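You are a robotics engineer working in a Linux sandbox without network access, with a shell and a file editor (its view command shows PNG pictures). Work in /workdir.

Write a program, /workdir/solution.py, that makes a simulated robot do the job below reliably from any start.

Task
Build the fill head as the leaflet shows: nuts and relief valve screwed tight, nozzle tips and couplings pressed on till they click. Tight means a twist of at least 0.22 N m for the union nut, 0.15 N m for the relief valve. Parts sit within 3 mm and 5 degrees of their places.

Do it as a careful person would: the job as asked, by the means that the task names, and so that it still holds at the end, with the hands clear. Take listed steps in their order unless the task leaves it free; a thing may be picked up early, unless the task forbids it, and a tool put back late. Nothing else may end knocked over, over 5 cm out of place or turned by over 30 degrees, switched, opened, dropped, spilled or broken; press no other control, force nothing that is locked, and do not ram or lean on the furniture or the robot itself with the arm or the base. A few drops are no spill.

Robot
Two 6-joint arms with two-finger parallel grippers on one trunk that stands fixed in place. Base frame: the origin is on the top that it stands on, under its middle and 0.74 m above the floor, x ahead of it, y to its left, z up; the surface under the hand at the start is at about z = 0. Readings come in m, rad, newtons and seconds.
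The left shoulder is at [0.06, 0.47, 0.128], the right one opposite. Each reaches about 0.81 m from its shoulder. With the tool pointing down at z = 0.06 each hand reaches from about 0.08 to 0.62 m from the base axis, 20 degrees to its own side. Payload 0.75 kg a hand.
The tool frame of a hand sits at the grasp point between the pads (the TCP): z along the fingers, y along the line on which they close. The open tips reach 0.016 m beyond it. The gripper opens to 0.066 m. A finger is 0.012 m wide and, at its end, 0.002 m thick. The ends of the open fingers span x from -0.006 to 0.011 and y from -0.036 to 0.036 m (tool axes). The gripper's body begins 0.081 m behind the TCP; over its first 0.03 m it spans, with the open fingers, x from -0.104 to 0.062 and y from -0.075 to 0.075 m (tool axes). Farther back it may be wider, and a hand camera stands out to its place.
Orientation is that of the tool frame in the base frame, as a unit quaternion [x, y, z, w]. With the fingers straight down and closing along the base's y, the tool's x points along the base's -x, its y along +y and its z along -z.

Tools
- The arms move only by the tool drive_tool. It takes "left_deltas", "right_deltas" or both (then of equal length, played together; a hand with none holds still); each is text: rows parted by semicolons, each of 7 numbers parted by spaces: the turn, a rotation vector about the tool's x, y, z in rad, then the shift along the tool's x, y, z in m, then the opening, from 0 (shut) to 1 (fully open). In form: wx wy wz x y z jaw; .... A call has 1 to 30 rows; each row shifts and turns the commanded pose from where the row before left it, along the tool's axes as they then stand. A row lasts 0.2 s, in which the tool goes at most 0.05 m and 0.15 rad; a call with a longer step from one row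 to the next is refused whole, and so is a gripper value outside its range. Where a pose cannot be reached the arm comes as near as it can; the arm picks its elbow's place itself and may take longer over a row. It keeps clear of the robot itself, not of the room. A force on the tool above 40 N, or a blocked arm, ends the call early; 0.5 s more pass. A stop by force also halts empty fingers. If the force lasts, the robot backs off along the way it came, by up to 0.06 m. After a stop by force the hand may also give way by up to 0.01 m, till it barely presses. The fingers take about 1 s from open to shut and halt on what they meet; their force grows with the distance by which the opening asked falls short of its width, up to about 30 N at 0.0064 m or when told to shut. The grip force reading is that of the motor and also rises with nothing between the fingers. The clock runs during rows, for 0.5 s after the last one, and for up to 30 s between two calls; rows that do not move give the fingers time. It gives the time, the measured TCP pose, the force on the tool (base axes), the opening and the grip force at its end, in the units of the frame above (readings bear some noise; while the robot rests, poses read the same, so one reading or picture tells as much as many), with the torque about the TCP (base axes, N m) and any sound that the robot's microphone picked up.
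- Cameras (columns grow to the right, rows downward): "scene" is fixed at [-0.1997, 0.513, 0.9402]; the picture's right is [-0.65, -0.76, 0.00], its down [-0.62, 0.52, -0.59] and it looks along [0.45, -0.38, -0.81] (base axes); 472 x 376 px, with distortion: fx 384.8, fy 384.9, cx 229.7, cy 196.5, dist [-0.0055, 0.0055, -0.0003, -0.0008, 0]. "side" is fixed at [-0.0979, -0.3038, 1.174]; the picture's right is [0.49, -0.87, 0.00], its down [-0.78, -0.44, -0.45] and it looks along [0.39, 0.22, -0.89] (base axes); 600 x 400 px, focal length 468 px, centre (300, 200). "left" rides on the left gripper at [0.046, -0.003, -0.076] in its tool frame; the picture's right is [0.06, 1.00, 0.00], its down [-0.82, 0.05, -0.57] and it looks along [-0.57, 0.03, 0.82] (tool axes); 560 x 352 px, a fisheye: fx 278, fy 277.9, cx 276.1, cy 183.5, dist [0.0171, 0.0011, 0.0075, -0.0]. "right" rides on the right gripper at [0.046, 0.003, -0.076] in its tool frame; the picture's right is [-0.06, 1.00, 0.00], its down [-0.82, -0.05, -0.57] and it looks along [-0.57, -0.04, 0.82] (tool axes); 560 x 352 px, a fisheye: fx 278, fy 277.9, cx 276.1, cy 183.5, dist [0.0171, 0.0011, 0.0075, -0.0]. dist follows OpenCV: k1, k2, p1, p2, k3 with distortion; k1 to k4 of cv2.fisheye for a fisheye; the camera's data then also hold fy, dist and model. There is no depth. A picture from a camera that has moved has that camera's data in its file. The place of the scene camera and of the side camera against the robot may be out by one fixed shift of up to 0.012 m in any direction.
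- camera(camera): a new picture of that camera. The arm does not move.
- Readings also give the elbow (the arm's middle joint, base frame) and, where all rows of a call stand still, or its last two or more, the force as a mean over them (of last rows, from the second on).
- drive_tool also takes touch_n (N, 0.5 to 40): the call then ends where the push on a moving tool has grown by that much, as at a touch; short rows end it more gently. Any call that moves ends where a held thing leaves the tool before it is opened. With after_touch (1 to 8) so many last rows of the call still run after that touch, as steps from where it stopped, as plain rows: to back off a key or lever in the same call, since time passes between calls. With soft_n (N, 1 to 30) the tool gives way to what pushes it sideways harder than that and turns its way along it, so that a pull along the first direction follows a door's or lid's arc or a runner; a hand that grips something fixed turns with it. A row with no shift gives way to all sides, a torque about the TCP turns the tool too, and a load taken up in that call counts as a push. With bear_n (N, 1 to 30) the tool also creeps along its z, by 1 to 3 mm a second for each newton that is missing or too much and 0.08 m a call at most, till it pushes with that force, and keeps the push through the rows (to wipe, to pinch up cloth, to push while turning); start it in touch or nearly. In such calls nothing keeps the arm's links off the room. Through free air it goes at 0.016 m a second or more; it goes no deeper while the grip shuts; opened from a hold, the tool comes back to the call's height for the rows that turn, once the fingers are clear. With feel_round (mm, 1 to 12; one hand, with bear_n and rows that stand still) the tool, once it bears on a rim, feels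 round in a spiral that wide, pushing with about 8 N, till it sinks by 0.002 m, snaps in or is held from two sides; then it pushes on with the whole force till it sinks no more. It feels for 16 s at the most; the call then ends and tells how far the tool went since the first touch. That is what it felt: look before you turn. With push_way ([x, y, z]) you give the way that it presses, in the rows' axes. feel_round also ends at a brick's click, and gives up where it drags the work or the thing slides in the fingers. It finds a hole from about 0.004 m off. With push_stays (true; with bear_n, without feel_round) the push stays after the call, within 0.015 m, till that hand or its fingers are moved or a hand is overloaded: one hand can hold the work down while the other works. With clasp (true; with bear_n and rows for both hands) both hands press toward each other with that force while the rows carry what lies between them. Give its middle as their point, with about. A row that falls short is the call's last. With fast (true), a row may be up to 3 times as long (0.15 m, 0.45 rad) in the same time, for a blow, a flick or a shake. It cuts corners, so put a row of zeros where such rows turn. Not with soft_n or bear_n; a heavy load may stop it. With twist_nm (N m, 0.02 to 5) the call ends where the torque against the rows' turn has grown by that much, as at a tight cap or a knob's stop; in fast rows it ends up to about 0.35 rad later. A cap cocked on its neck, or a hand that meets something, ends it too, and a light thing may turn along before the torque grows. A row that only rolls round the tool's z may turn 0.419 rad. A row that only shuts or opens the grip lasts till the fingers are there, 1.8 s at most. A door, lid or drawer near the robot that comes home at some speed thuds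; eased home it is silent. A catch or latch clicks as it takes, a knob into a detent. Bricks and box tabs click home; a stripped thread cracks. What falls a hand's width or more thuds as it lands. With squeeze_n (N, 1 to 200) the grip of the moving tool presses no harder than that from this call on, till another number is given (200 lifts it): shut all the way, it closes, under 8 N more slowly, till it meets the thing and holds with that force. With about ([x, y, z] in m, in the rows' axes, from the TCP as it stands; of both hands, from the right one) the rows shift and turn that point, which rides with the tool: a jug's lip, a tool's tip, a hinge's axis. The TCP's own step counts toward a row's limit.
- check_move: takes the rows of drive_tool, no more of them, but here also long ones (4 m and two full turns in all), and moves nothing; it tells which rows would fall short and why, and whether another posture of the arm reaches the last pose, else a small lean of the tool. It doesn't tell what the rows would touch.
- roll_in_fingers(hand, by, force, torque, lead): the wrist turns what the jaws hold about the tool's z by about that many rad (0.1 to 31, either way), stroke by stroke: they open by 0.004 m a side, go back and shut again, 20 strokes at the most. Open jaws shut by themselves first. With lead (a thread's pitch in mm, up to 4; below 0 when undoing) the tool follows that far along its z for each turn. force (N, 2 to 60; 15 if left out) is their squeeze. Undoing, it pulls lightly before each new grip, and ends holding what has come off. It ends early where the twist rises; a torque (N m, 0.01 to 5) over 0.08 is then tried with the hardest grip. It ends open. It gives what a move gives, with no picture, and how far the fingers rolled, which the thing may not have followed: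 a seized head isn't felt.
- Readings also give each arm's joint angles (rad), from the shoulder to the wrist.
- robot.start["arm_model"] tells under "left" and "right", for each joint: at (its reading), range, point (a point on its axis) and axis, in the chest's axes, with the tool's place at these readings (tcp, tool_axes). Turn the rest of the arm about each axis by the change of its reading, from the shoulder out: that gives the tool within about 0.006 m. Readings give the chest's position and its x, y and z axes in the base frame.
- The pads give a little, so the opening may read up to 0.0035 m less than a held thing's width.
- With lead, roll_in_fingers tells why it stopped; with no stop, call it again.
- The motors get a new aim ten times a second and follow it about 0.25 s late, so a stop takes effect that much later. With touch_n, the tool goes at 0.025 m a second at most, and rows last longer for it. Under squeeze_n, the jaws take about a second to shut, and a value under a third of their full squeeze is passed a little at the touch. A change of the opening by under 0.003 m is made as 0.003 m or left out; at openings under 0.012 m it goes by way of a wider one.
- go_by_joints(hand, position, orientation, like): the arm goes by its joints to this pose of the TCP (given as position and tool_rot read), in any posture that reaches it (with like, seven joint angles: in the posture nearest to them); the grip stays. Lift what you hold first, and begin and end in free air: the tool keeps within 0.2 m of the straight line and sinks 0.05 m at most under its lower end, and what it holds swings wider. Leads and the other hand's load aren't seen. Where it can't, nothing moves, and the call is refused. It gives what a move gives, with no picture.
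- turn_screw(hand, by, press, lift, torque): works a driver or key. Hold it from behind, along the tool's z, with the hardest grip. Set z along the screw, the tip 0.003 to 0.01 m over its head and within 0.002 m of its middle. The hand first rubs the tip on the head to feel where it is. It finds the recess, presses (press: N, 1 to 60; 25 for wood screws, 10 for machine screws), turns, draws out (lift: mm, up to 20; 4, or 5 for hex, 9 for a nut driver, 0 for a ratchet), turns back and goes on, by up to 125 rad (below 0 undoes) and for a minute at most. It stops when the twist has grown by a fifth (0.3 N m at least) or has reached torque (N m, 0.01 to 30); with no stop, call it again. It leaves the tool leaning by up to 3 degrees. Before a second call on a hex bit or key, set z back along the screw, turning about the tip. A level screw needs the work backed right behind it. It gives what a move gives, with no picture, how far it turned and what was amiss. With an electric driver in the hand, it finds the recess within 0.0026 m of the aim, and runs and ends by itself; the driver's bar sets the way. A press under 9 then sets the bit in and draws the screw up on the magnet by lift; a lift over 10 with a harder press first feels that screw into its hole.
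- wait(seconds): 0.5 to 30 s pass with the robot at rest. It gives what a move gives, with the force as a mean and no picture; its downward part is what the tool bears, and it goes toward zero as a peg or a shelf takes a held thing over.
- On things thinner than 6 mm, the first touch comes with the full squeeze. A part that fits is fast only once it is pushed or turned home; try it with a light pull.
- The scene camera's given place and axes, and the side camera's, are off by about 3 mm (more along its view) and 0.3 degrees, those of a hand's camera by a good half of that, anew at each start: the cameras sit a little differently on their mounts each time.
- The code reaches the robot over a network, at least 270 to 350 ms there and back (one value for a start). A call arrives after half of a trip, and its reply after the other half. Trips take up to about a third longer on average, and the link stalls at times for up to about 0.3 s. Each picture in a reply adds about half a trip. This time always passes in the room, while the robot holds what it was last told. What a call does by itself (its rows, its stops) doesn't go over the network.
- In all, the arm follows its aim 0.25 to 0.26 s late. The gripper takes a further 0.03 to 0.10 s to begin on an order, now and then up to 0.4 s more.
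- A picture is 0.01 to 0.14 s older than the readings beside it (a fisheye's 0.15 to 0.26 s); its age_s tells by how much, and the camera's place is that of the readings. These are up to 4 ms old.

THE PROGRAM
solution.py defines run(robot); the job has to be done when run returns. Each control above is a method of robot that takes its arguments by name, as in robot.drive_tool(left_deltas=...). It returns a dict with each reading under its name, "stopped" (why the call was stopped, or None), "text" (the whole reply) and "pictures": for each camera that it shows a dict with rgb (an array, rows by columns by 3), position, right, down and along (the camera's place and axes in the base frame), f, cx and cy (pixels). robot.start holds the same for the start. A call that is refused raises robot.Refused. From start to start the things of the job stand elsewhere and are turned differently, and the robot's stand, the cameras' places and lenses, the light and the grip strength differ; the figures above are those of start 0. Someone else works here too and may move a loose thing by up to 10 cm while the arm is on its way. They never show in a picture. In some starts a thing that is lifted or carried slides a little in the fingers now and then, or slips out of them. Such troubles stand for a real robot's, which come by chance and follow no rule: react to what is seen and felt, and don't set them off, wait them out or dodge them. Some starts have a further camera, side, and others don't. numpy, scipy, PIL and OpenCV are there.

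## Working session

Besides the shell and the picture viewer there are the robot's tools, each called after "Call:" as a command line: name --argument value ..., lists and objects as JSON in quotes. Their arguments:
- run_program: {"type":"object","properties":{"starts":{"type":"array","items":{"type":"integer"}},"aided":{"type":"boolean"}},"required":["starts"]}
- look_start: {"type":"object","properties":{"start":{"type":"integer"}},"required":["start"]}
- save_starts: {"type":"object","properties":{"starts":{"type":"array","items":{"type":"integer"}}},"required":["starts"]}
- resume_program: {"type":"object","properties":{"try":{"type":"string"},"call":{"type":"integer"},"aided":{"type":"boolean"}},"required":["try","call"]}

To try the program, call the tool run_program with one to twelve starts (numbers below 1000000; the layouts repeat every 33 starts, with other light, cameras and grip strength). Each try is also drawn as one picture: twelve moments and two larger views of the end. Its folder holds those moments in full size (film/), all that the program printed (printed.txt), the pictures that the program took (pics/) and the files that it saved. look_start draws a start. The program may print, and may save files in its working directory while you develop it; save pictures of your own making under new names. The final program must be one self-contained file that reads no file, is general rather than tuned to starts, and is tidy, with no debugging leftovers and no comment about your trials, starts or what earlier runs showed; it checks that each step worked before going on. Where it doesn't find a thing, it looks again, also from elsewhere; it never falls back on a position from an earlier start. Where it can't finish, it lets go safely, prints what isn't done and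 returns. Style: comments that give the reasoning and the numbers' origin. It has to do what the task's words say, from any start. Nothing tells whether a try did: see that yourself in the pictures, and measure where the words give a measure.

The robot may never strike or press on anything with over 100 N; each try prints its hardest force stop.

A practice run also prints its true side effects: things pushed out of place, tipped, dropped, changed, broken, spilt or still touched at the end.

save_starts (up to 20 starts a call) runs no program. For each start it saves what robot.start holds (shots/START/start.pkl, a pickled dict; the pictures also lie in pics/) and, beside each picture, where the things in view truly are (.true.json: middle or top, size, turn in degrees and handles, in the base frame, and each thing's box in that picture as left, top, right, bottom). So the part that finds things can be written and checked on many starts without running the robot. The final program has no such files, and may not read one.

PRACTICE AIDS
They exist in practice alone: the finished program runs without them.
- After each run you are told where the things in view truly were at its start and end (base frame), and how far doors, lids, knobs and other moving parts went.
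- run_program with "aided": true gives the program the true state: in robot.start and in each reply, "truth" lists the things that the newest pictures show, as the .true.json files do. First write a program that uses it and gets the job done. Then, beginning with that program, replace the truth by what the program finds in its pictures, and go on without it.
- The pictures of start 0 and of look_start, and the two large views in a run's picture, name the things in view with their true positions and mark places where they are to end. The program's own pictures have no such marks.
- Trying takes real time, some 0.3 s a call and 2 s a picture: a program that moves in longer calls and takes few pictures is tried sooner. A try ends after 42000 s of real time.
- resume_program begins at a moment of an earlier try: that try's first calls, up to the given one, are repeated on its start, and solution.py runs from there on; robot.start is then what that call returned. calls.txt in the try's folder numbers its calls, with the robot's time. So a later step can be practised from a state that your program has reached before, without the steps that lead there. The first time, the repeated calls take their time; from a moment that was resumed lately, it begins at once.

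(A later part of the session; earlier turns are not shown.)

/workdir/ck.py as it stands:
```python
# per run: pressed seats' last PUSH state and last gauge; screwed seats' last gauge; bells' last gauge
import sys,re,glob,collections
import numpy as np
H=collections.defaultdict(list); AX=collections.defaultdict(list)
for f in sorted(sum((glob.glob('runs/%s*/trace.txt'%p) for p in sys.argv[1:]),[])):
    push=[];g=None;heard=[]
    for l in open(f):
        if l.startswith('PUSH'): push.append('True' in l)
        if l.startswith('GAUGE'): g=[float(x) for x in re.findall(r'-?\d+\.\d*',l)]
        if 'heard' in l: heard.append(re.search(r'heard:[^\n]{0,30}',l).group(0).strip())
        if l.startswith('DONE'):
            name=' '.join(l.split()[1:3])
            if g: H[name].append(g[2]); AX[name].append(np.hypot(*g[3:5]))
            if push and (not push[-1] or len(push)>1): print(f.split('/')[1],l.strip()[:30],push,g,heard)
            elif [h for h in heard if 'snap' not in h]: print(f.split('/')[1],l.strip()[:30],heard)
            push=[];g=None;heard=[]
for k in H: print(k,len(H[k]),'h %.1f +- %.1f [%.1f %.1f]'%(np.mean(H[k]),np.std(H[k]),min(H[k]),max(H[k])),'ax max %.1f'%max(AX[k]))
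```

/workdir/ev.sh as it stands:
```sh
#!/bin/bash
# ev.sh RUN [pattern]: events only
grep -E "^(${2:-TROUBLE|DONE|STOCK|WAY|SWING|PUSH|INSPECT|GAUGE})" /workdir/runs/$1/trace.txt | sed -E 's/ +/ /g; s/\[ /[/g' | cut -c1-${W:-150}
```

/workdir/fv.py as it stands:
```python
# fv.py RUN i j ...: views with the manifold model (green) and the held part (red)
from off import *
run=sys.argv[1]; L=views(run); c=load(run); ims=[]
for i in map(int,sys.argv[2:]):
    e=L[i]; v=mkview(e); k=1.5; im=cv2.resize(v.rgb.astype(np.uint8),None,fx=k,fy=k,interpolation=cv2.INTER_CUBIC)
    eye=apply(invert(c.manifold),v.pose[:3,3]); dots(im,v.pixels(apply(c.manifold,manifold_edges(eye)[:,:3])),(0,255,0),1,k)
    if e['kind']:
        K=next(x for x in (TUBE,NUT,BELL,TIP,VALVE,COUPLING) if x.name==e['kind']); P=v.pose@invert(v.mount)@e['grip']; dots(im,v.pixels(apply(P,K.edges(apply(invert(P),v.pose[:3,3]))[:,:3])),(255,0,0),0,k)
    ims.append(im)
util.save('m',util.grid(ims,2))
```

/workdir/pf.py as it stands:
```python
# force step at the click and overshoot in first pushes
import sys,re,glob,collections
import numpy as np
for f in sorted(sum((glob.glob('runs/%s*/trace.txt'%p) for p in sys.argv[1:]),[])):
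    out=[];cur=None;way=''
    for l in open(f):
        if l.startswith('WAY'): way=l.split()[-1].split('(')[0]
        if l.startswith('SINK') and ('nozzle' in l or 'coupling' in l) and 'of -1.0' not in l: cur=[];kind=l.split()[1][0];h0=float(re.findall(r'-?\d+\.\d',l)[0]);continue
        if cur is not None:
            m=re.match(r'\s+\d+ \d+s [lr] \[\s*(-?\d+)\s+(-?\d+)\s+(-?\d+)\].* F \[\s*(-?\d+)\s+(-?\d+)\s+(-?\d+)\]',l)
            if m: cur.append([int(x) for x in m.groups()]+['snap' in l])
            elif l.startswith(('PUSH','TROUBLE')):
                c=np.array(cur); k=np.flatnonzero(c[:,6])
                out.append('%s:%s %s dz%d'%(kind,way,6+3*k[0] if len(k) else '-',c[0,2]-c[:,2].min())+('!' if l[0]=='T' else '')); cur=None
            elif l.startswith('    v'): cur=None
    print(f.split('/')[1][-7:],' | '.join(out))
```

Call:
run_program --starts '[51,53,54,56,57,58,59,60]'

```text
start 51: the program ran to its end; ended at 3068 s after 1421 calls; force stops 2, the hardest at 40 N; side effects: none; picture: runs/050_start51/film.png
truly, at the start (base frame, m): fill tube middle [0.497, 0.415, 0.066], turned -116.0 degrees; can bell middle [0.084, -0.289, 0.015], turned -165.0 degrees; fill tube middle [0.478, 0.374, 0.066], turned -116.0 degrees; can bell middle [0.384, -0.212, 0.015], turned -8.0 degrees; fill tube middle [0.458, 0.334, 0.066], turned -116.0 degrees; can bell middle [0.411, -0.483, 0.015], turned 5.0 degrees; fill tube middle [0.438, 0.293, 0.066], turned -116.0 degrees; can bell middle [0.443, -0.301, 0.015], turned 0.0 degrees; union nut middle [0.467, -0.062, 0.009], turned -110.0 degrees; nozzle tip middle [0.212, -0.458, 0.009], turned -32.0 degrees; union nut middle [0.439, 0.068, 0.009], turned -148.0 degrees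; nozzle tip middle [0.535, -0.264, 0.009], turned 165.0 degrees; union nut middle [0.284, 0.313, 0.009], turned 96.0 degrees; nozzle tip middle [0.38, -0.28, 0.009], turned 168.0 degrees; union nut middle [0.242, 0.083, 0.009], turned 87.0 degrees; nozzle tip middle [0.392, -0.042, 0.009], turned -79.0 degrees
truly, at the end (base frame, m): fill tube middle [0.332, 0.125, 0.102], turned -151.0 degrees; can bell middle [0.332, 0.055, 0.081], turned 29.0 degrees; fill tube middle [0.332, 0.055, 0.102], turned -159.0 degrees; can bell middle [0.331, -0.085, 0.081], turned 5.0 degrees; fill tube middle [0.332, -0.015, 0.102], turned -159.0 degrees; can bell middle [0.332, 0.125, 0.081], turned 129.0 degrees; fill tube middle [0.332, -0.085, 0.102], turned -176.0 degrees; can bell middle [0.332, -0.014, 0.081], turned 47.0 degrees; union nut middle [0.332, -0.085, 0.057], turned -100.0 degrees; nozzle tip middle [0.332, 0.125, 0.16], turned 17.0 degrees; union nut middle [0.332, 0.055, 0.057], turned -82.0 degrees; nozzle tip middle [0.332, 0.055, 0.16], turned 14.0 degrees; union nut middle [0.332, 0.125, 0.057], turned 149.0 degrees; nozzle tip middle [0.332, -0.015, 0.16], turned 80.0 degrees; union nut middle [0.332, -0.015, 0.057], turned 80.0 degrees; nozzle tip middle [0.331, -0.085, 0.16], turned -51.0 degrees
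nozzle tip 4: the nozzle tip is not where it was
nozzle tip 3: the nozzle tip 3 is stuck above its seat
black coupling on BEER: the coupling has slipped out of the fingers
The fill head is complete.

start 53: the program ran to its end; ended at 2979 s after 1497 calls; force stops 1, the hardest at 40 N; side effects: none; picture: runs/050_start53/film.png
truly, at the start (base frame, m): fill tube middle [0.475, 0.309, 0.066], turned -103.0 degrees; can bell middle [0.438, -0.129, 0.015], turned -48.0 degrees; fill tube middle [0.465, 0.265, 0.066], turned -103.0 degrees; can bell middle [0.36, -0.322, 0.015], turned -32.0 degrees; fill tube middle [0.455, 0.221, 0.066], turned -103.0 degrees; can bell middle [0.187, -0.124, 0.015], turned 74.0 degrees; fill tube middle [0.445, 0.177, 0.066], turned -103.0 degrees; can bell middle [0.161, -0.226, 0.015], turned 53.0 degrees; union nut middle [0.209, 0.008, 0.009], turned -41.0 degrees; nozzle tip middle [0.253, -0.331, 0.009], turned 55.0 degrees; union nut middle [0.126, 0.05, 0.009], turned -15.0 degrees; nozzle tip middle [0.179, -0.365, 0.009], turned -22.0 degrees; union nut middle [0.152, 0.288, 0.009], turned -116.0 degrees; nozzle tip middle [0.281, -0.395, 0.009], turned -56.0 degrees; union nut middle [0.362, 0.154, 0.009], turned 149.0 degrees; nozzle tip middle [0.505, -0.551, 0.009], turned 74.0 degrees
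truly, at the end (base frame, m): fill tube middle [0.332, -0.045, 0.102], turned -160.0 degrees; can bell middle [0.332, -0.184, 0.081], turned -42.0 degrees; fill tube middle [0.332, -0.115, 0.102], turned 178.0 degrees; can bell middle [0.331, 0.025, 0.081], turned 10.0 degrees; fill tube middle [0.332, -0.185, 0.102], turned -159.0 degrees; can bell middle [0.332, -0.114, 0.081], turned 69.0 degrees; fill tube middle [0.332, 0.025, 0.102], turned 56.0 degrees; can bell middle [0.332, -0.046, 0.081], turned 39.0 degrees; union nut middle [0.332, -0.185, 0.057], turned -57.0 degrees; nozzle tip middle [0.332, -0.115, 0.16], turned 8.0 degrees; union nut middle [0.332, -0.115, 0.057], turned -122.0 degrees; nozzle tip middle [0.332, -0.046, 0.16], turned -7.0 degrees; union nut middle [0.332, 0.025, 0.057], turned -168.0 degrees; nozzle tip middle [0.332, -0.185, 0.16], turned 45.0 degrees; union nut middle [0.332, -0.045, 0.057], turned -22.0 degrees; nozzle tip middle [0.331, 0.026, 0.16], turned 106.0 degrees
fill tube 4: stopped on the way: stopped in row 3 (right hand): the force on the tool passed its limit at 40 N (the readings are from after the stop); the commanded pose is now the measured one
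fill tube 4: the fill tube 4 doesn't go on
union nut 2: the union nut has slipped out of the fingers
The fill head is complete.

start 54: the program ran to its end; ended at 4915 s after 1979 calls; force stops 0; side effects: none; picture: runs/050_start54/film.png
truly, at the start (base frame, m): fill tube middle [0.292, 0.319, 0.066], turned -50.0 degrees; can bell middle [0.219, -0.462, 0.015], turned -125.0 degrees; fill tube middle [0.321, 0.284, 0.066], turned -50.0 degrees; can bell middle [0.175, -0.129, 0.015], turned 63.0 degrees; fill tube middle [0.35, 0.25, 0.066], turned -50.0 degrees; can bell middle [0.436, -0.426, 0.015], turned 133.0 degrees; fill tube middle [0.379, 0.215, 0.066], turned -50.0 degrees; can bell middle [0.466, -0.026, 0.015], turned 61.0 degrees; union nut middle [0.202, -0.028, 0.009], turned 67.0 degrees; nozzle tip middle [0.16, -0.369, 0.009], turned -57.0 degrees; union nut middle [0.201, 0.059, 0.009], turned 176.0 degrees; nozzle tip middle [0.288, -0.313, 0.009], turned -73.0 degrees; union nut middle [0.182, 0.361, 0.009], turned -175.0 degrees; nozzle tip middle [0.341, -0.477, 0.009], turned 124.0 degrees; union nut middle [0.479, 0.374, 0.009], turned -101.0 degrees; nozzle tip middle [0.603, -0.526, 0.009], turned -130.0 degrees
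truly, at the end (base frame, m): fill tube middle [0.332, -0.045, 0.102], turned -78.0 degrees; can bell middle [0.219, -0.462, 0.015], turned -125.0 degrees; fill tube middle [0.332, -0.115, 0.102], turned 37.0 degrees; can bell middle [0.175, -0.129, 0.015], turned 63.0 degrees; fill tube middle [0.332, -0.185, 0.102], turned 9.0 degrees; can bell middle [0.436, -0.426, 0.015], turned 133.0 degrees; fill tube middle [0.296, -0.019, 0.057], turned -25.0 degrees; can bell middle [0.466, -0.026, 0.015], turned 61.0 degrees; union nut middle [0.202, -0.028, 0.009], turned 67.0 degrees; nozzle tip middle [0.16, -0.369, 0.009], turned -57.0 degrees; union nut middle [0.201, 0.059, 0.009], turned 176.0 degrees; nozzle tip middle [0.288, -0.313, 0.009], turned -73.0 degrees; union nut middle [0.182, 0.361, 0.009], turned -175.0 degrees; nozzle tip middle [0.341, -0.477, 0.009], turned 124.0 degrees; union nut middle [0.479, 0.374, 0.009], turned -101.0 degrees; nozzle tip middle [0.603, -0.526, 0.009], turned -130.0 degrees
fill tube 4: the fill tube 4 isn't seen on its seat
fill tube 4: the fingers didn't close on the fill tube
fill tube 1: the fill tube 1 is stuck above its seat
fill tube 1: the fingers didn't close on the fill tube
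fill tube 1: the fingers didn't close on the fill tube
fill tube 1: the fingers didn't close on the fill tube
fill tube 1: the fill tube is not where it was
fill tube 1: the fingers didn't close on the fill tube
fill tube 1: there is no fill tube that a hand can bring
fill tube 1: the fingers didn't close on the fill tube
Not done: fill tube 1, union nut 4, union nut 3, union nut 2, union nut 1, can bell 4, can bell 3, can bell 2, can bell 1, nozzle tip 4, nozzle tip 3, nozzle tip 2, nozzle tip 1, grey coupling on GAS, black coupling on BEER

start 56: the program ran to its end; ended at 2694 s after 1347 calls; force stops 0; side effects: none; picture: runs/050_start56/film.png
truly, at the start (base frame, m): fill tube middle [0.204, 0.293, 0.066], turned -103.0 degrees; can bell middle [0.18, -0.348, 0.015], turned -37.0 degrees; fill tube middle [0.194, 0.249, 0.066], turned -103.0 degrees; can bell middle [0.101, -0.203, 0.015], turned -106.0 degrees; fill tube middle [0.184, 0.205, 0.066], turned -103.0 degrees; can bell middle [0.392, -0.161, 0.015], turned -121.0 degrees; fill tube middle [0.173, 0.162, 0.066], turned -103.0 degrees; can bell middle [0.319, -0.348, 0.015], turned -67.0 degrees; union nut middle [0.388, 0.011, 0.009], turned 83.0 degrees; nozzle tip middle [0.403, -0.526, 0.009], turned 178.0 degrees; union nut middle [-0.029, 0.287, 0.009], turned -74.0 degrees; nozzle tip middle [0.254, -0.315, 0.009], turned -100.0 degrees; union nut middle [0.389, 0.225, 0.009], turned -120.0 degrees; nozzle tip middle [0.389, -0.383, 0.009], turned 38.0 degrees; union nut middle [0.096, 0.063, 0.009], turned -157.0 degrees; nozzle tip middle [0.358, -0.236, 0.009], turned 116.0 degrees
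truly, at the end (base frame, m): fill tube middle [0.232, 0.025, 0.102], turned -110.0 degrees; can bell middle [0.231, -0.046, 0.081], turned -16.0 degrees; fill tube middle [0.232, -0.045, 0.102], turned -107.0 degrees; can bell middle [0.232, -0.185, 0.081], turned -119.0 degrees; fill tube middle [0.232, -0.116, 0.102], turned -155.0 degrees; can bell middle [0.232, -0.115, 0.081], turned -113.0 degrees; fill tube middle [0.232, -0.185, 0.102], turned -119.0 degrees; can bell middle [0.232, 0.025, 0.081], turned 35.0 degrees; union nut middle [0.232, -0.185, 0.057], turned 71.0 degrees; nozzle tip middle [0.232, 0.025, 0.16], turned -112.0 degrees; union nut middle [0.232, 0.025, 0.057], turned -125.0 degrees; nozzle tip middle [0.232, -0.185, 0.16], turned 137.0 degrees; union nut middle [0.232, -0.045, 0.057], turned -48.0 degrees; nozzle tip middle [0.232, -0.045, 0.16], turned 142.0 degrees; union nut middle [0.232, -0.115, 0.057], turned 41.0 degrees; nozzle tip middle [0.232, -0.116, 0.16], turned 136.0 degrees
The fill head is complete.

start 57: the program ran to its end; ended at 2476 s after 1110 calls; force stops 0; side effects: none; picture: runs/050_start57/film.png
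truly, at the start (base frame, m): fill tube middle [0.372, 0.282, 0.066], turned -115.0 degrees; can bell middle [0.466, -0.209, 0.015], turned -93.0 degrees; fill tube middle [0.353, 0.242, 0.066], turned -115.0 degrees; can bell middle [0.536, -0.375, 0.015], turned -89.0 degrees; fill tube middle [0.334, 0.201, 0.066], turned -115.0 degrees; can bell middle [0.18, -0.281, 0.015], turned -18.0 degrees; fill tube middle [0.315, 0.16, 0.066], turned -115.0 degrees; can bell middle [0.257, -0.5, 0.015], turned -173.0 degrees; union nut middle [0.43, 0.04, 0.009], turned -48.0 degrees; nozzle tip middle [0.29, -0.299, 0.009], turned 56.0 degrees; union nut middle [0.488, -0.03, 0.009], turned 27.0 degrees; nozzle tip middle [0.397, -0.352, 0.009], turned -113.0 degrees; union nut middle [0.094, 0.112, 0.009], turned 14.0 degrees; nozzle tip middle [0.344, -0.322, 0.009], turned 107.0 degrees; union nut middle [0.175, 0.157, 0.009], turned -9.0 degrees; nozzle tip middle [0.436, -0.297, 0.009], turned 178.0 degrees
truly, at the end (base frame, m): fill tube middle [0.332, 0.025, 0.102], turned -143.0 degrees; can bell middle [0.331, -0.185, 0.081], turned -83.0 degrees; fill tube middle [0.332, -0.045, 0.102], turned -142.0 degrees; can bell middle [0.332, -0.045, 0.081], turned -45.0 degrees; fill tube middle [0.332, -0.115, 0.102], turned -175.0 degrees; can bell middle [0.332, -0.115, 0.081], turned -20.0 degrees; fill tube middle [0.332, -0.185, 0.102], turned -144.0 degrees; can bell middle [0.332, 0.025, 0.081], turned -100.0 degrees; union nut middle [0.332, -0.115, 0.057], turned -133.0 degrees; nozzle tip middle [0.332, -0.115, 0.16], turned -18.0 degrees; union nut middle [0.332, -0.185, 0.057], turned 13.0 degrees; nozzle tip middle [0.332, 0.025, 0.16], turned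 -26.0 degrees; union nut middle [0.332, 0.025, 0.057], turned 72.0 degrees; nozzle tip middle [0.332, -0.046, 0.16], turned 83.0 degrees; union nut middle [0.332, -0.045, 0.057], turned -83.0 degrees; nozzle tip middle [0.331, -0.185, 0.16], turned -62.0 degrees
The fill head is complete.

start 58: the program ran to its end; ended at 2638 s after 1331 calls; force stops 0; side effects: none; picture: runs/050_start58/film.png
truly, at the start (base frame, m): fill tube middle [0.323, 0.324, 0.066], turned -125.0 degrees; can bell middle [0.295, 0.047, 0.015], turned 41.0 degrees; fill tube middle [0.296, 0.288, 0.066], turned -125.0 degrees; can bell middle [0.486, -0.303, 0.015], turned 49.0 degrees; fill tube middle [0.27, 0.251, 0.066], turned -125.0 degrees; can bell middle [0.37, -0.349, 0.015], turned 78.0 degrees; fill tube middle [0.244, 0.214, 0.066], turned -125.0 degrees; can bell middle [0.152, -0.339, 0.015], turned -9.0 degrees; union nut middle [0.111, -0.077, 0.009], turned 158.0 degrees; nozzle tip middle [0.262, -0.448, 0.009], turned 170.0 degrees; union nut middle [0.159, 0.369, 0.009], turned -74.0 degrees; nozzle tip middle [0.445, -0.411, 0.009], turned -109.0 degrees; union nut middle [0.122, 0.015, 0.009], turned 9.0 degrees; nozzle tip middle [0.121, -0.263, 0.009], turned 63.0 degrees; union nut middle [0.082, 0.131, 0.009], turned -77.0 degrees; nozzle tip middle [0.346, -0.278, 0.009], turned 151.0 degrees
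truly, at the end (base frame, m): fill tube middle [0.232, 0.075, 0.102], turned -161.0 degrees; can bell middle [0.232, -0.135, 0.081], turned 90.0 degrees; fill tube middle [0.232, 0.005, 0.102], turned -145.0 degrees; can bell middle [0.232, 0.074, 0.081], turned 91.0 degrees; fill tube middle [0.232, -0.065, 0.102], turned -158.0 degrees; can bell middle [0.232, 0.005, 0.081], turned 113.0 degrees; fill tube middle [0.232, -0.135, 0.102], turned -24.0 degrees; can bell middle [0.231, -0.065, 0.081], turned -6.0 degrees; union nut middle [0.232, -0.135, 0.057], turned -174.0 degrees; nozzle tip middle [0.232, 0.005, 0.16], turned -88.0 degrees; union nut middle [0.232, 0.075, 0.057], turned -6.0 degrees; nozzle tip middle [0.233, 0.075, 0.16], turned -74.0 degrees; union nut middle [0.232, -0.065, 0.057], turned 100.0 degrees; nozzle tip middle [0.232, -0.135, 0.16], turned 58.0 degrees; union nut middle [0.232, 0.005, 0.057], turned -178.0 degrees; nozzle tip middle [0.232, -0.065, 0.16], turned 30.0 degrees
The fill head is complete.

start 59: the program ran to its end; ended at 2599 s after 1304 calls; force stops 0; side effects: none; picture: runs/050_start59/film.png
truly, at the start (base frame, m): fill tube middle [0.375, 0.366, 0.066], turned -97.0 degrees; can bell middle [0.172, 0.0, 0.015], turned -106.0 degrees; fill tube middle [0.37, 0.322, 0.066], turned -97.0 degrees; can bell middle [0.094, -0.32, 0.015], turned 36.0 degrees; fill tube middle [0.364, 0.277, 0.066], turned -97.0 degrees; can bell middle [0.339, -0.332, 0.015], turned 84.0 degrees; fill tube middle [0.359, 0.232, 0.066], turned -97.0 degrees; can bell middle [0.331, -0.181, 0.015], turned 4.0 degrees; union nut middle [0.411, 0.114, 0.009], turned 88.0 degrees; nozzle tip middle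 [0.376, -0.024, 0.009], turned 163.0 degrees; union nut middle [0.377, 0.474, 0.009], turned 17.0 degrees; nozzle tip middle [0.467, -0.094, 0.009], turned -47.0 degrees; union nut middle [0.218, 0.326, 0.009], turned -69.0 degrees; nozzle tip middle [0.358, -0.267, 0.009], turned -30.0 degrees; union nut middle [0.26, 0.441, 0.009], turned 2.0 degrees; nozzle tip middle [0.468, -0.044, 0.009], turned -14.0 degrees
truly, at the end (base frame, m): fill tube middle [0.282, 0.175, 0.102], turned -124.0 degrees; can bell middle [0.282, -0.035, 0.081], turned 137.0 degrees; fill tube middle [0.282, 0.105, 0.102], turned -140.0 degrees; can bell middle [0.282, 0.175, 0.081], turned 66.0 degrees; fill tube middle [0.282, 0.035, 0.102], turned -142.0 degrees; can bell middle [0.282, 0.105, 0.081], turned 147.0 degrees; fill tube middle [0.282, -0.035, 0.102], turned -121.0 degrees; can bell middle [0.281, 0.034, 0.081], turned 8.0 degrees; union nut middle [0.282, -0.035, 0.057], turned 77.0 degrees; nozzle tip middle [0.281, -0.035, 0.16], turned 61.0 degrees; union nut middle [0.282, 0.175, 0.057], turned -87.0 degrees; nozzle tip middle [0.282, 0.105, 0.16], turned -104.0 degrees; union nut middle [0.282, 0.035, 0.057], turned -146.0 degrees; nozzle tip middle [0.281, 0.175, 0.16], turned -74.0 degrees; union nut middle [0.282, 0.105, 0.057], turned -93.0 degrees; nozzle tip middle [0.282, 0.035, 0.16], turned -100.0 degrees
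The fill head is complete.

start 60: the program ran to its end; ended at 2928 s after 1333 calls; force stops 0; side effects: none; picture: runs/050_start60/film.png
truly, at the start (base frame, m): fill tube middle [0.331, 0.414, 0.066], turned -88.0 degrees; can bell middle [0.354, -0.312, 0.015], turned 4.0 degrees; fill tube middle [0.332, 0.369, 0.066], turned -88.0 degrees; can bell middle [0.159, -0.307, 0.015], turned 1.0 degrees; fill tube middle [0.334, 0.324, 0.066], turned -88.0 degrees; can bell middle [0.485, -0.355, 0.015], turned -64.0 degrees; fill tube middle [0.336, 0.279, 0.066], turned -88.0 degrees; can bell middle [0.366, -0.485, 0.015], turned -138.0 degrees; union nut middle [0.147, 0.071, 0.009], turned 31.0 degrees; nozzle tip middle [0.249, -0.414, 0.009], turned 8.0 degrees; union nut middle [0.322, 0.486, 0.009], turned -56.0 degrees; nozzle tip middle [0.265, -0.201, 0.009], turned 36.0 degrees; union nut middle [0.345, 0.202, 0.009], turned -132.0 degrees; nozzle tip middle [0.281, -0.323, 0.009], turned 61.0 degrees; union nut middle [0.171, 0.271, 0.009], turned -27.0 degrees; nozzle tip middle [0.373, -0.006, 0.009], turned -27.0 degrees
truly, at the end (base frame, m): fill tube middle [0.282, 0.125, 0.102], turned -121.0 degrees; can bell middle [0.281, -0.085, 0.081], turned 4.0 degrees; fill tube middle [0.282, 0.055, 0.102], turned -154.0 degrees; can bell middle [0.281, -0.015, 0.081], turned 10.0 degrees; fill tube middle [0.282, -0.015, 0.102], turned -108.0 degrees; can bell middle [0.282, 0.056, 0.081], turned -16.0 degrees; fill tube middle [0.282, -0.085, 0.102], turned -156.0 degrees; can bell middle [0.282, 0.125, 0.081], turned -37.0 degrees; union nut middle [0.282, -0.085, 0.057], turned 19.0 degrees; nozzle tip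 middle [0.282, 0.125, 0.16], turned -86.0 degrees; union nut middle [0.282, 0.125, 0.057], turned -7.0 degrees; nozzle tip middle [0.281, -0.015, 0.16], turned -36.0 degrees; union nut middle [0.282, -0.015, 0.057], turned 36.0 degrees; nozzle tip middle [0.282, 0.055, 0.16], turned -99.0 degrees; union nut middle [0.282, 0.055, 0.057], turned -59.0 degrees; nozzle tip middle [0.282, -0.085, 0.16], turned 137.0 degrees
can bell 4: the can bell is not where it was
The fill head is complete.
```

```bash
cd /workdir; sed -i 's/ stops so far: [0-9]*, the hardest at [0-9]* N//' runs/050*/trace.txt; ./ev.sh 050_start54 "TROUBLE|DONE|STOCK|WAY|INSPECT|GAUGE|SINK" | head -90
```

```text
STOCK 104 256s cpu 22 mem 264 views 14..47 missing [] rack 1 leaflet 2
WAY removal coupling [253. -248. 12.] ('right', '72/270/0.5', '2.2', array([96., 120.]))
SINK coupling -1.0 of -1.0 F10
WAY relief valve [400. -254. 12.] r-52(1.5+1.3)
SINK relief valve -1.0 of 0.0 F8
GAUGE relief valve [0.2 -1.1 3.7] ax [0.2 -0.1]
GAUGE relief valve [-0.3 0.9 4.5] ax [0.5 -0.9]
GAUGE relief valve [-0.2 0.2 2.7] ax [0.1 0.1]
GAUGE relief valve [0.7 0.7 1.6] ax [-1.5 -0.5]
GAUGE relief valve [0. 0.5 0.1] ax [-0.1 -0.6]
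GAUGE relief valve [0.2 0.9 0.3] ax [-0.3 -0.7]
DONE relief valve 172 458s cpu 26 mem 264
WAY fill tube 4 [380. 214. 66.] r-62(2.9+1.5)
SINK fill tube 11.7 of 0.0 F12
SINK fill tube 11.0 of 0.0 F15
SINK fill tube 10.8 of 0.0 F14
SINK fill tube 9.9 of 0.0 F13
SINK fill tube 9.2 of 0.0 F14
SINK fill tube 0.7 of 0.0 F4
TROUBLE the fill tube 4 isn't seen on its seat < gauge fit bring step assemble
TROUBLE the fill tube 4 isn't seen on its seat < gauge inspect recover assemble run
INSPECT False
STOCK 316 738s cpu 42 mem 274 views 80..115 missing [] rack 1 leaflet 2
WAY fill tube 4 [324. -197. 111.] r0(0.8+0.4)
TROUBLE the fingers didn't close on the fill tube < take bring step assemble run
STOCK 399 931s cpu 51 mem 276 views 117..152 missing [] rack 1 leaflet 2
WAY fill tube 4 [351. 249. 65.] l52(1.6+3.5)
SINK fill tube -0.1 of 0.0 F2
GAUGE fill tube 4 [0.2 -0.2 -1.6] ax [-0.2 -0.3]
DONE fill tube 4 434 986s cpu 53 mem 276
WAY fill tube 3 [322. 284. 65.] l-37(1.0+1.3)
SINK fill tube 8.9 of 0.0 F3
SINK fill tube -0.2 of 0.0 F10
GAUGE fill tube 3 [-0. -0.1 0.3] ax [0. 0.6]
DONE fill tube 3 471 1050s cpu 55 mem 276
WAY fill tube 2 [294. 318. 65.] l-25(0.5+0.5)
SINK fill tube -0.8 of 0.0 F13
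GAUGE fill tube 2 [0.3 -0.3 -0.4] ax [0.1 -0.2]
DONE fill tube 2 499 1098s cpu 57 mem 276
WAY fill tube 1 [427. -222. 8.] r-90(1.8+1.7) > l62(3.0+1.7)
SINK fill tube -4.3 of -1.0 F3
WAY fill tube 1 [98. -230. 8.] l62(3.3+1.7)
SINK fill tube 3.4 of 0.0 F9
GAUGE fill tube 1 [1.1 0.8 5.4] ax [-0.1 -0.3]
TROUBLE the fill tube 1 is stuck above its seat < step assemble run run <module>
TROUBLE the fill tube 1 isn't seen on its seat < gauge inspect recover assemble run
INSPECT False
STOCK 666 1414s cpu 76 mem 277 views 180..215 missing [] rack 1 leaflet 2
WAY fill tube 1 [325. 36. 102.] l-12(1.0+0.5)
TROUBLE the fingers didn't close on the fill tube < take bring step assemble run
STOCK 749 1611s cpu 106 mem 448 views 217..252 missing ['fill tube'] rack 1 leaflet 2
STOCK 823 1807s cpu 140 mem 515 views 217..288 missing [] rack 1 leaflet 2
WAY fill tube 1 [270. -55. 99.] l-25(0.5+0.5)
TROUBLE the fingers didn't close on the fill tube < take bring step assemble run
STOCK 907 2030s cpu 171 mem 515 views 290..325 missing ['fill tube'] rack 1 leaflet 2
STOCK 982 2228s cpu 202 mem 516 views 290..361 missing ['fill tube'] rack 1 leaflet 2
STOCK 1056 2426s cpu 240 mem 618 views 290..397 missing [] rack 1 leaflet 2
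WAY fill tube 1 [271. -52. 99.] l-37(0.7+0.6)
TROUBLE the fingers didn't close on the fill tube < take bring step assemble run
STOCK 1140 2651s cpu 271 mem 618 views 399..434 missing ['fill tube'] rack 1 leaflet 2
STOCK 1215 2850s cpu 306 mem 618 views 399..470 missing ['fill tube'] rack 1 leaflet 2
STOCK 1289 3049s cpu 345 mem 654 views 399..506 missing [] rack 1 leaflet 2
WAY fill tube 1 [271. -179. 99.] r-25(0.5+1.2)
TROUBLE the fill tube is not where it was < sight_loose take bring step assemble
STOCK 1367 3260s cpu 375 mem 654 views 508..543 missing ['fill tube'] rack 1 leaflet 2
STOCK 1441 3458s cpu 409 mem 654 views 508..579 missing ['fill tube'] rack 1 leaflet 2
STOCK 1515 3657s cpu 446 mem 654 views 508..615 missing [] rack 1 leaflet 2
WAY fill tube 1 [270. -49. 99.] r-12(0.5+1.5)
TROUBLE the fingers didn't close on the fill tube < take bring step assemble run
STOCK 1600 3884s cpu 477 mem 654 views 617..652 missing ['fill tube'] rack 1 leaflet 2
STOCK 1675 4078s cpu 509 mem 654 views 617..688 missing ['fill tube'] rack 1 leaflet 2
STOCK 1749 4278s cpu 541 mem 654 views 617..724 missing ['fill tube'] rack 1 leaflet 2
TROUBLE there is no fill tube that a hand can bring < next_leg bring step assemble run
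STOCK 1823 4471s cpu 571 mem 654 views 725..760 missing ['fill tube'] rack 1 leaflet 2
STOCK 1897 4664s cpu 604 mem 654 views 725..796 missing ['fill tube'] rack 1 leaflet 2
STOCK 1971 4865s cpu 640 mem 654 views 725..832 missing [] rack 1 leaflet 2
WAY fill tube 1 [272. -51. 99.] l-45(1.0+1.1)
TROUBLE the fingers didn't close on the fill tube < take bring step assemble run
```

```bash
cd /workdir && ./ev.sh 050_start53 "TROUBLE|DONE|STOCK|WAY|INSPECT|GAUGE|SINK" | awk '/DONE relief/,/DONE fill tube 3/'; ./ev.sh 050_start51 "TROUBLE|DONE|STOCK|WAY|INSPECT|GAUGE|SINK|PUSH" | awk '/DONE nozzle tip 4/,0'
```

```text
DONE relief valve 156 404s cpu 24 mem 266
WAY fill tube 4 [442. 179. 66.] r-62(2.9+1.6)
TROUBLE stopped on the way: stopped in row 3 (right hand): the force on the tool passed its limit at 40 N (the readings are from after the stop); the 
SINK fill tube 14.9 of 0.0 F14
SINK fill tube 14.0 of 0.0 F11
SINK fill tube 13.6 of 0.0 F12
SINK fill tube 14.0 of 0.0 F12
SINK fill tube 14.0 of 0.0 F14
SINK fill tube 13.6 of 0.0 F11
SINK fill tube 14.3 of 0.0 F13
SINK fill tube 13.9 of 0.0 F13
SINK fill tube 13.9 of 0.0 F13
SINK fill tube 14.1 of 0.0 F15
TROUBLE the fill tube 4 doesn't go on < insert put_down clear_hands recover assemble
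SINK fill tube -2.2 of -1.0 F5
STOCK 344 732s cpu 38 mem 274 views 85..120 missing [] rack 1 leaflet 2
WAY fill tube 4 [451. 222. 65.] l-25(0.5+0.5) > r-12(0.3+0.3)
SINK fill tube 0.6 of 0.0 F4
WAY fill tube 4 [328. -44. 103.] r-12(0.3+0.3)
SINK fill tube 0.1 of 0.0 F7
GAUGE fill tube 4 [0.2 -0.1 0.2] ax [-0.3 0. ]
DONE fill tube 4 388 815s cpu 41 mem 274
WAY fill tube 3 [461. 266. 65.] l-37(1.0+1.2)
SINK fill tube 1.7 of 0.0 F2
GAUGE fill tube 3 [0. -0.5 0.1] ax [0.1 0.2]
DONE fill tube 3 415 859s cpu 42 mem 274
DONE nozzle tip 4 1008 2253s cpu 103 mem 277
WAY nozzle tip 3 [378. -280. 9.] r37(3.2+1.9) > r-12(1.1+1.2)
SINK nozzle tip 0.4 of -1.0 F16
WAY nozzle tip 3 [140. -160. 12.] r-12(1.1+1.2)
SINK nozzle tip 7.8 of 7.0 F5
PUSH clicked False
GAUGE nozzle tip 3 [0.5 0.8 4.8] ax [-3.9 -6.6]
PUSH clicked False
GAUGE nozzle tip 3 [0.5 0.9 4.4] ax [0.2 -5.9]
INSPECT True
TROUBLE the nozzle tip 3 is stuck above its seat < step assemble run run <module>
GAUGE nozzle tip 3 [0.4 0.9 4.9] ax [-0.7 -8.1]
INSPECT True
PUSH clicked True
GAUGE nozzle tip 3 [0.4 0.4 -0.3] ax [0.5 0.9]
INSPECT True
DONE nozzle tip 3 1103 2418s cpu 113 mem 277
WAY nozzle tip 2 [533. -262. 8.] r-52(2.7+2.6) > l0(0.7+1.2)
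SINK nozzle tip 1.0 of -1.0 F7
WAY nozzle tip 2 [101. 99. 12.] l0(0.7+1.2)
SINK nozzle tip 8.2 of 7.0 F4
PUSH clicked True
GAUGE nozzle tip 2 [-0.3 0.5 0.2] ax [0.3 0.1]
DONE nozzle tip 2 1152 2510s cpu 119 mem 277
WAY nozzle tip 1 [210. -458. 9.] r-52(2.2+2.6) > l0(0.7+1.0)
SINK nozzle tip 1.0 of -1.0 F8
WAY nozzle tip 1 [100. 100. 12.] l0(0.7+1.0)
SINK nozzle tip 8.0 of 7.0 F6
PUSH clicked True
GAUGE nozzle tip 1 [-0.2 0.3 0.1] ax [0.8 0. ]
DONE nozzle tip 1 1202 2598s cpu 123 mem 277
WAY grey coupling on GAS [226. -409. 12.] r-90(0.6+0.2) > l37(4.7+1.9) > r0(0.5+2.3)
SINK coupling 1.2 of -1.0 F16
WAY grey coupling on GAS [155. -58. 13.] l37(4.5+1.9) > r0(0.5+2.3)
SINK coupling 1.3 of -1.0 F14
WAY grey coupling on GAS [100. 61. 24.] r0(0.4+2.3)
SINK coupling 13.8 of 6.0 F15
SINK coupling 6.9 of 6.0 F12
PUSH clicked True
GAUGE grey coupling on GAS [0.6 -0.3 1.2] ax [0.6 0.1]
DONE grey coupling on GAS 1282 2751s cpu 139 mem 277
WAY black coupling on BEER [274. -224. 12.] r90(0.4+0.2) > r37(4.6+2.1) > l0(0.5+2.3)
TROUBLE the coupling has slipped out of the fingers < check_load send follow glide take
STOCK 1368 2949s cpu 166 mem 279 views 265..300 missing [] rack 1 leaflet 2
WAY black coupling on BEER [283. -218. 12.] r37(4.7+1.9) > l0(0.6+2.3)
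SINK coupling 1.8 of -1.0 F13
WAY black coupling on BEER [159. -60. 25.] l0(0.4+2.3)
SINK coupling 7.6 of 6.0 F10
PUSH clicked True
GAUGE black coupling on BEER [0.7 -0.3 1.4] ax [-0.3 0.1]
DONE black coupling on BEER 1419 3059s cpu 172 mem 279
```

```bash
cd /workdir && awk '/DONE relief/,/STOCK 316/' runs/050_start54/trace.txt | grep -v "ask" | cut -c1-140 | awk 'NR<42 || (NR>84 && NR<118)'
```

```text
DONE relief valve 172 458s cpu 26 mem 264
=== checkpoint 172 relief valve
WAY fill tube 4 [380. 214.  66.] r-62(2.9+1.5)
  173 462s r [379 207 142] off [ 0.7 -0.  -3.4] w21.6 g0 F [-11 -16   0] Mz 0.10 
    v63 sight_manifold n0 sh0.00 q0.00 d [0. 0. 0.] ax [0. 0. 0.]
    v63 fit_of n44 sh0.60 q0.52 d [0.2 8.1 0.9] ax [ 1.3 -0.3 -0. ]
    v63 fit_of n0 sh0.00 q0.00 d [0. 0. 0.] ax [0. 0. 0.]
    v63 fit_of n0 sh0.00 q0.00 d [0. 0. 0.] ax [0. 0. 0.]
    v63 fit_of n0 sh0.00 q0.00 d [0. 0. 0.] ax [0. 0. 0.]
    v63 fit_of n0 sh0.00 q0.00 d [0. 0. 0.] ax [0. 0. 0.]
    v63 fit_of n0 sh0.00 q0.00 d [0. 0. 0.] ax [0. 0. 0.]
    v63 fit_of n0 sh0.00 q0.00 d [0. 0. 0.] ax [0. 0. 0.]
    v63 fit_of n0 sh0.00 q0.00 d [0. 0. 0.] ax [0. 0. 0.]
    v63 fit_of n0 sh0.00 q0.00 d [0. 0. 0.] ax [0. 0. 0.]
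    v63 fit_of n0 sh0.00 q0.00 d [0. 0. 0.] ax [0. 0. 0.]
    v63 fit_of n0 sh0.00 q0.00 d [0. 0. 0.] ax [0. 0. 0.]
    v63 fit_of n0 sh0.00 q0.00 d [0. 0. 0.] ax [0. 0. 0.]
    v63 fit_of n0 sh0.00 q0.00 d [0. 0. 0.] ax [0. 0. 0.]
  175 465s r [383 213 110] off [ 2.  -0.4  0.1] w21.6 g0 F [-11 -16   1] Mz 0.14 
  176 467s r [378 214 100] off [-2.6  0.2 -9.1] w21.6 g0 F [5 9 2] Mz 0.14 
  177 469s r [378 214 107] off [-2.9  0.6 -2.8] w21.6 g0 F [-7 -9  0] Mz -0.07 
  178 471s r [382 215 119] off [0.6 1.  9. ] w21.6 g0 F [0 1 4] Mz 0.12 
  179 473s r [381 213 105] off [-0.3 -0.9 -4.8] w21.6 g0 F [4 6 3] Mz 0.12 
  180 475s r [380 213 114] off [-0.9 -0.3  4.1] w21.6 g0 F [-4 -6  2] Mz -0.10 
  181 477s r [383 214 113] off [1.5 0.4 3.1] w21.6 g0 F [2 4 3] Mz 0.13 
  182 479s r [383 213 107] off [ 1.5 -0.8 -2.8] w21.6 g0 F [3 5 2] Mz 0.11 
  183 481s r [381 214 112] off [-0.4  0.7  2.4] w21.6 g0 F [-1 -1  3] Mz -0.01 
  184 482s r [382 214 107] off [0.5 0.4 1.1] w21.6 g0 F [2 5 4] Mz 0.12 
  185 484s r [382 214 104] off [ 0.8  0.4 -1.1] w10.1 g33 F [2 4 3] Mz -0.05 
  186 486s r [382 213 143] off [ 0.9 -0.2 -2.3] w10.1 g33 F [-11 -15   0] Mz -0.02 
    v64 held n72 q0.56/0.61 pad [-2.9 -0.9 -0. ] lean -0.5 
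  188 492s r [ 339 -190  165] off [-0.8  0.4  0.4] w10.3 g34 F [3 1 3] Mz 0.11 
  189 493s r [ 340 -189  155] off [0.2 0.7 1. ] w10.3 g33 F [2 2 3] Mz 0.08 
    v65 sight_manifold n84 sh0.89 q0.76 d [0.7 1.  0.9] ax [-0.1 -0.2 -0. ]
    v65 held n48 q0.43/0.61 pad [ 3.4  1.  -3.7] lean -6.6 SLID
  191 495s r [ 336 -186  156] off [ 0.4 -0.4  0. ] w10.3 g32 F [0 1 2] Mz -0.03 
    v66 sight_manifold n87 sh0.83 q0.81 d [ 0.3 -0.4 -0.4] ax [-0.   0.1 -0. ]
    v66 held n76 q0.62/0.66 
  193 497s r [ 335 -186  152] off [-0.  -0.   3.5] w10.3 g33 F [3 1 9] Mz 0.09 
  194 499s r [ 335 -185  152] off [0.1 1.2 7.4] w10.3 g33 F [ 3  0 12] Mz 0.14 
SINK fill tube 11.7 of 0.0 F12
  229 545s r [ 334 -186  156] off [-0.1 -0.1 -0.6] w10.1 g33 F [-1  0  2] Mz 0.07 
  230 547s r [ 335 -185  156] off [ 0.7  0.9 -0. ] w10.1 g33 F [2 1 3] Mz 0.07 
  231 548s r [ 334 -186  156] off [-0.1  0.2 -0.2] w10.1 g33 F [3 1 3] Mz 0.07 
  232 550s r [ 334 -186  149] off [0.5 0.1 0.5] w10.1 g33 F [3 1 3] Mz 0.07 
  233 551s r [ 334 -186  141] off [ 0.1 -0.3 -0.1] w10.1 g33 F [3 2 4] Mz 0.05 
SINK fill tube 0.7 of 0.0 F4
  234 552s r [ 334 -187  141] off [-0.  -0.5 -0.5] w22.1 g0 F [2 1 3] Mz 0.07 
    v77 sight_manifold n95 sh0.58 q0.55 d [-0.   0.3  0.2] ax [ 0.1 -0.  -0. ]
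    v77 gauge n26 sh0.32 q0.30 d [ 0.3 -0.3  1.1] ax [-0.7 -4.9 -0.2]
TROUBLE the fill tube 4 isn't seen on its seat < gauge fit bring step assemble
=== checkpoint 235 trouble
  236 555s r [ 334 -187  165] off [ 0.1 -0.9  0.9] w22.1 g0 F [-2  0 -4] Mz -0.11 
  237 561s r [ 336 -184  187] off [1.5 0.3 1.4] w22.1 g0 F [6 6 2] Mz 0.01 
    v78 sight_manifold n104 sh0.66 q0.64 d [ 0.9  0.1 -0.1] ax [-0.1 -0.  -0. ]
  239 564s r [ 333 -184  154] off [-1.3  0.7 -0.9] w22.1 g0 F [2 1 4] Mz -0.01 
    v79 sight_manifold n76 sh0.58 q0.56 d [-0.2  0.3  0. ] ax [ 0.1 -0.1 -0. ]
    v79 gauge n35 sh0.28 q0.27 d [ -1.6  -0.5 -11.4] ax [-1.1  0.4 -0. ]
TROUBLE the fill tube 4 isn't seen on its seat < gauge inspect recover assemble run
    v78 perched n20 sh0.21 q0.22 d [-3.  -1.5 -6.2] ax [10.2  1.4 -3.7]
    v78 perched n49 sh0.62 q0.49 d [-3.  -1.9  1.4] ax [-14.6 -21.3   0.6]
    v78 perched n29 sh0.50 q0.45 d [-2.3 -2.1  0.4] ax [ -4.6 -21.   -0.1]
    v78 perched n36 sh0.92 q0.76 d [-2.3 -1.4  0.8] ax [  3.4 -10.9  -0.3]
    v78 perched n36 sh0.92 q0.77 d [-2.3 -1.5  1. ] ax [-3.7  1.4 -0.3]
    v78 perched n38 sh0.93 q0.79 d [ 0.9 -0.9  0.5] ax [-19.5   1.2  -0.7]
    v78 perched n48 sh0.30 q0.27 d [-1.2  0.3 -0.1] ax [ -2.1 -22.4  -4.1]
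    v78 perched n40 sh0.38 q0.33 d [-5.  -5.9 -9.4] ax [-8.8  9.1 -3.9]
    v78 perched n33 sh0.27 q0.31 d [-0.5 -3.4  0.7] ax [  9.4 -23.9   8.1]
    v78 perched n36 sh0.92 q0.77 d [-2.2 -1.2  0.6] ax [ 19.1 -11.    6.3]
    v78 perched n25 sh0.41 q0.39 d [-1.3  2.4 -2.1] ax [  2.2 -10.1  -6.2]
    v78 perched n40 sh0.27 q0.28 d [-3.5  2.8 -8.9] ax [ 4.6  0.3 -1.5]
    v78 perched n43 sh0.29 q0.28 d [-5.   2.4 -9. ] ax [  3.6 -21.4  -5.4]
    v78 perched n34 sh0.74 q0.64 d [-0.4  0.9 -5.7] ax [-17.3 -23.1  -0.2]
    v78 perched n37 sh0.40 q0.34 d [-0.3  2.  -2.3] ax [  0.1 -21.    0.7]
```

```bash
cd /workdir && awk '/DONE relief/,/STOCK 344/' runs/050_start53/trace.txt | grep -v "ask" | cut -c1-140 | head -42
```

```text
DONE relief valve 156 404s cpu 24 mem 266
=== checkpoint 156 relief valve
WAY fill tube 4 [442. 179.  66.] r-62(2.9+1.6)
  157 408s r [439 170 145] off [-2.1 -1.7 -0.9] w21.7 g0 F [-12 -14   0] Mz 0.13 
    v60 sight_manifold n0 sh0.00 q0.00 d [0. 0. 0.] ax [0. 0. 0.]
    v60 fit_of n61 sh0.84 q0.71 d [ 1.2  9.3 -1.9] ax [0.1 0.1 0. ]
  159 411s r [442 180 109] off [-0.6 -0.6 -0.6] w21.7 g0 F [-10 -14   2] Mz 0.16 
  160 413s r [443 182 108] off [ 0.3  1.4 -0.9] w21.7 g0 F [4 3 3] Mz 0.18 
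  161 415s r [443 182 108] off [ 0.4  1.6 -1.3] w21.7 g0 F [-3 -5  2] Mz 0.07 
  162 417s r [440 179  99] off [ -1.8  -1.3 -10. ] w21.7 g0 F [7 8 1] Mz 0.17 
  163 419s r [444 181 118] off [ 1.7 -0.1  8.3] w21.7 g0 F [3 2 4] Mz 0.17 
  164 420s r [442 181 107] off [ 0.2  0.1 -2.7] w21.7 g0 F [ -9 -12   2] Mz -0.07 
  165 422s r [442 181 103] off [-0.5  0.1 -2.1] w21.7 g0 F [5 5 2] Mz 0.15 
  166 423s r [442 181 103] off [-0.7  0.1 -2.5] w8.9 g30 F [1 0 2] Mz 0.01 
  167 426s r [441 181 148] off [-1.5  0.5  2.4] w8.7 g30 F [-8 -9 -1] Mz -0.10 
    v61 held n83 q0.65/0.68 pad [-3.6 -1.4 -1.9] lean 0.7 
  169 428s r [432 168 117] off [0. 0. 0.] w8.6 g30 F [-10 -14   0] Mz 0.13 stopped in row 3 (right hand): the force on the tool passed its l
TROUBLE stopped on the way: stopped in row 3 (right hand): the force on the tool passed its limit at 40 N (the readings are from after the s
=== checkpoint 169 trouble
  170 432s r [ 334 -183  155] off [-0.1  5.4 -6.4] w8.6 g30 F [3 1 2] Mz 0.10
  171 433s r [ 335 -187  148] off [ 0.6  1.2 -2.9] w8.4 g30 F [2 2 3] Mz 0.08
    v62 sight_manifold n91 sh0.92 q0.77 d [-0.1  0.3 -0.4] ax [ 0.  0. -0.]
    v62 held n38 q0.33/0.74 pad [ 0.9  0.7 -7.2] lean 5.0 SLID
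  173 435s r [ 329 -185  148] off [-0.1 -0.2 -0.8] w8.4 g30 F [2 2 4] Mz 0.12
  174 437s r [ 329 -185  148] off [ 0.4 -0.7 -0.3] w8.4 g30 F [2 1 4] Mz 0.10
    v63 sight_manifold n81 sh0.93 q0.79 d [ 0.2  0.3 -0.2] ax [ 0.  0. -0.]
    v63 held n81 q0.69/0.73 
  176 439s r [ 330 -184  148] off [ 1.1  0.1 -0.4] w8.2 g30 F [2 1 3] Mz 0.15
  177 441s r [ 329 -185  148] off [ 0.1 -0.5 -0.5] w8.2 g30 F [3 0 7] Mz 0.03
  178 442s r [ 329 -185  148] off [ 0.1 -0.   7.4] w8.2 g30 F [ 6  1 14] Mz 0.22
SINK fill tube 14.9 of 0.0 F14
  179 444s r [ 328 -185  149] off [-0.7 -0.7  0.4] w8.2 g29 F [ 1  1 -5] Mz -0.10
    v64 held n84 q0.73/0.73 pad [ 0.8  0.1 -0.6] lean -0.3 
  181 446s r [ 328 -185  149] off [ 0.4 -0.5  0. ] w8.2 g30 F [10  4 -2] Mz 0.16
    v65 sight_manifold n75 sh0.91 q0.78 d [-0.5 -0.1  0.1] ax [ 0.1  0.  -0. ]
    v65 held n83 q0.73/0.73 
  183 448s r [ 327 -183  149] off [-1.6  1.2 -0.4] w8.2 g30 F [1 1 2] Mz 0.09
  184 449s r [ 327 -183  149] off [-0.9  1.2  0.3] w8.2 g30 F [2 1 3] Mz 0.13
  185 451s r [ 328 -184  149] off [-0.3 -0.1 -0.5] w8.2 g30 F [2 1 3] Mz 0.12
  186 452s r [ 328 -185  148] off [ 0.2 -0.4  6.7] w8.0 g30 F [ 2  0 11] Mz 0.14
  187 454s r [ 329 -185  148] off [ 0.5 -0.4  7.3] w8.2 g31 F [ 2  0 11] Mz 0.12
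SINK fill tube 14.0 of 0.0 F11
```

```bash
cd /workdir; awk '/DONE relief/,/STOCK 316/' runs/050_start54/trace.txt | grep "held\|SINK" | cut -c1-140; sed -i 's/(255,0,0),0,k)/(255,0,0),1,k)/' fv.py; python fv.py 050_start54 65 76 77 78
```

```text
    v64 held n72 q0.56/0.61 pad [-2.9 -0.9 -0. ] lean -0.5 
    v65 held n48 q0.43/0.61 pad [ 3.4  1.  -3.7] lean -6.6 SLID
    v66 held n76 q0.62/0.66 
SINK fill tube 11.7 of 0.0 F12
    v67 held n73 q0.59/0.69 pad [ 0.5 -0.1 -0.5] lean -0.3 
    v68 held n73 q0.56/0.69 
SINK fill tube 11.0 of 0.0 F15
    v69 held n78 q0.63/0.69 pad [ 0.7  0.1 -1.1] lean 0.2 
    v70 held n78 q0.65/0.69 
SINK fill tube 10.8 of 0.0 F14
    v71 held n82 q0.68/0.68 pad [ 1.1 -0.  -0.5] lean 1.0 
    v72 held n76 q0.63/0.63 
SINK fill tube 9.9 of 0.0 F13
    v73 held n71 q0.60/0.63 pad [ 0.7 -0.1 -0.6] lean 0.6 
    v74 held n68 q0.60/0.66 
SINK fill tube 9.2 of 0.0 F14
    v75 held n76 q0.61/0.63 pad [-0.1  0.   0.1] lean 0.9 
    v76 held n75 q0.63/0.65 
SINK fill tube 0.7 of 0.0 F4
```

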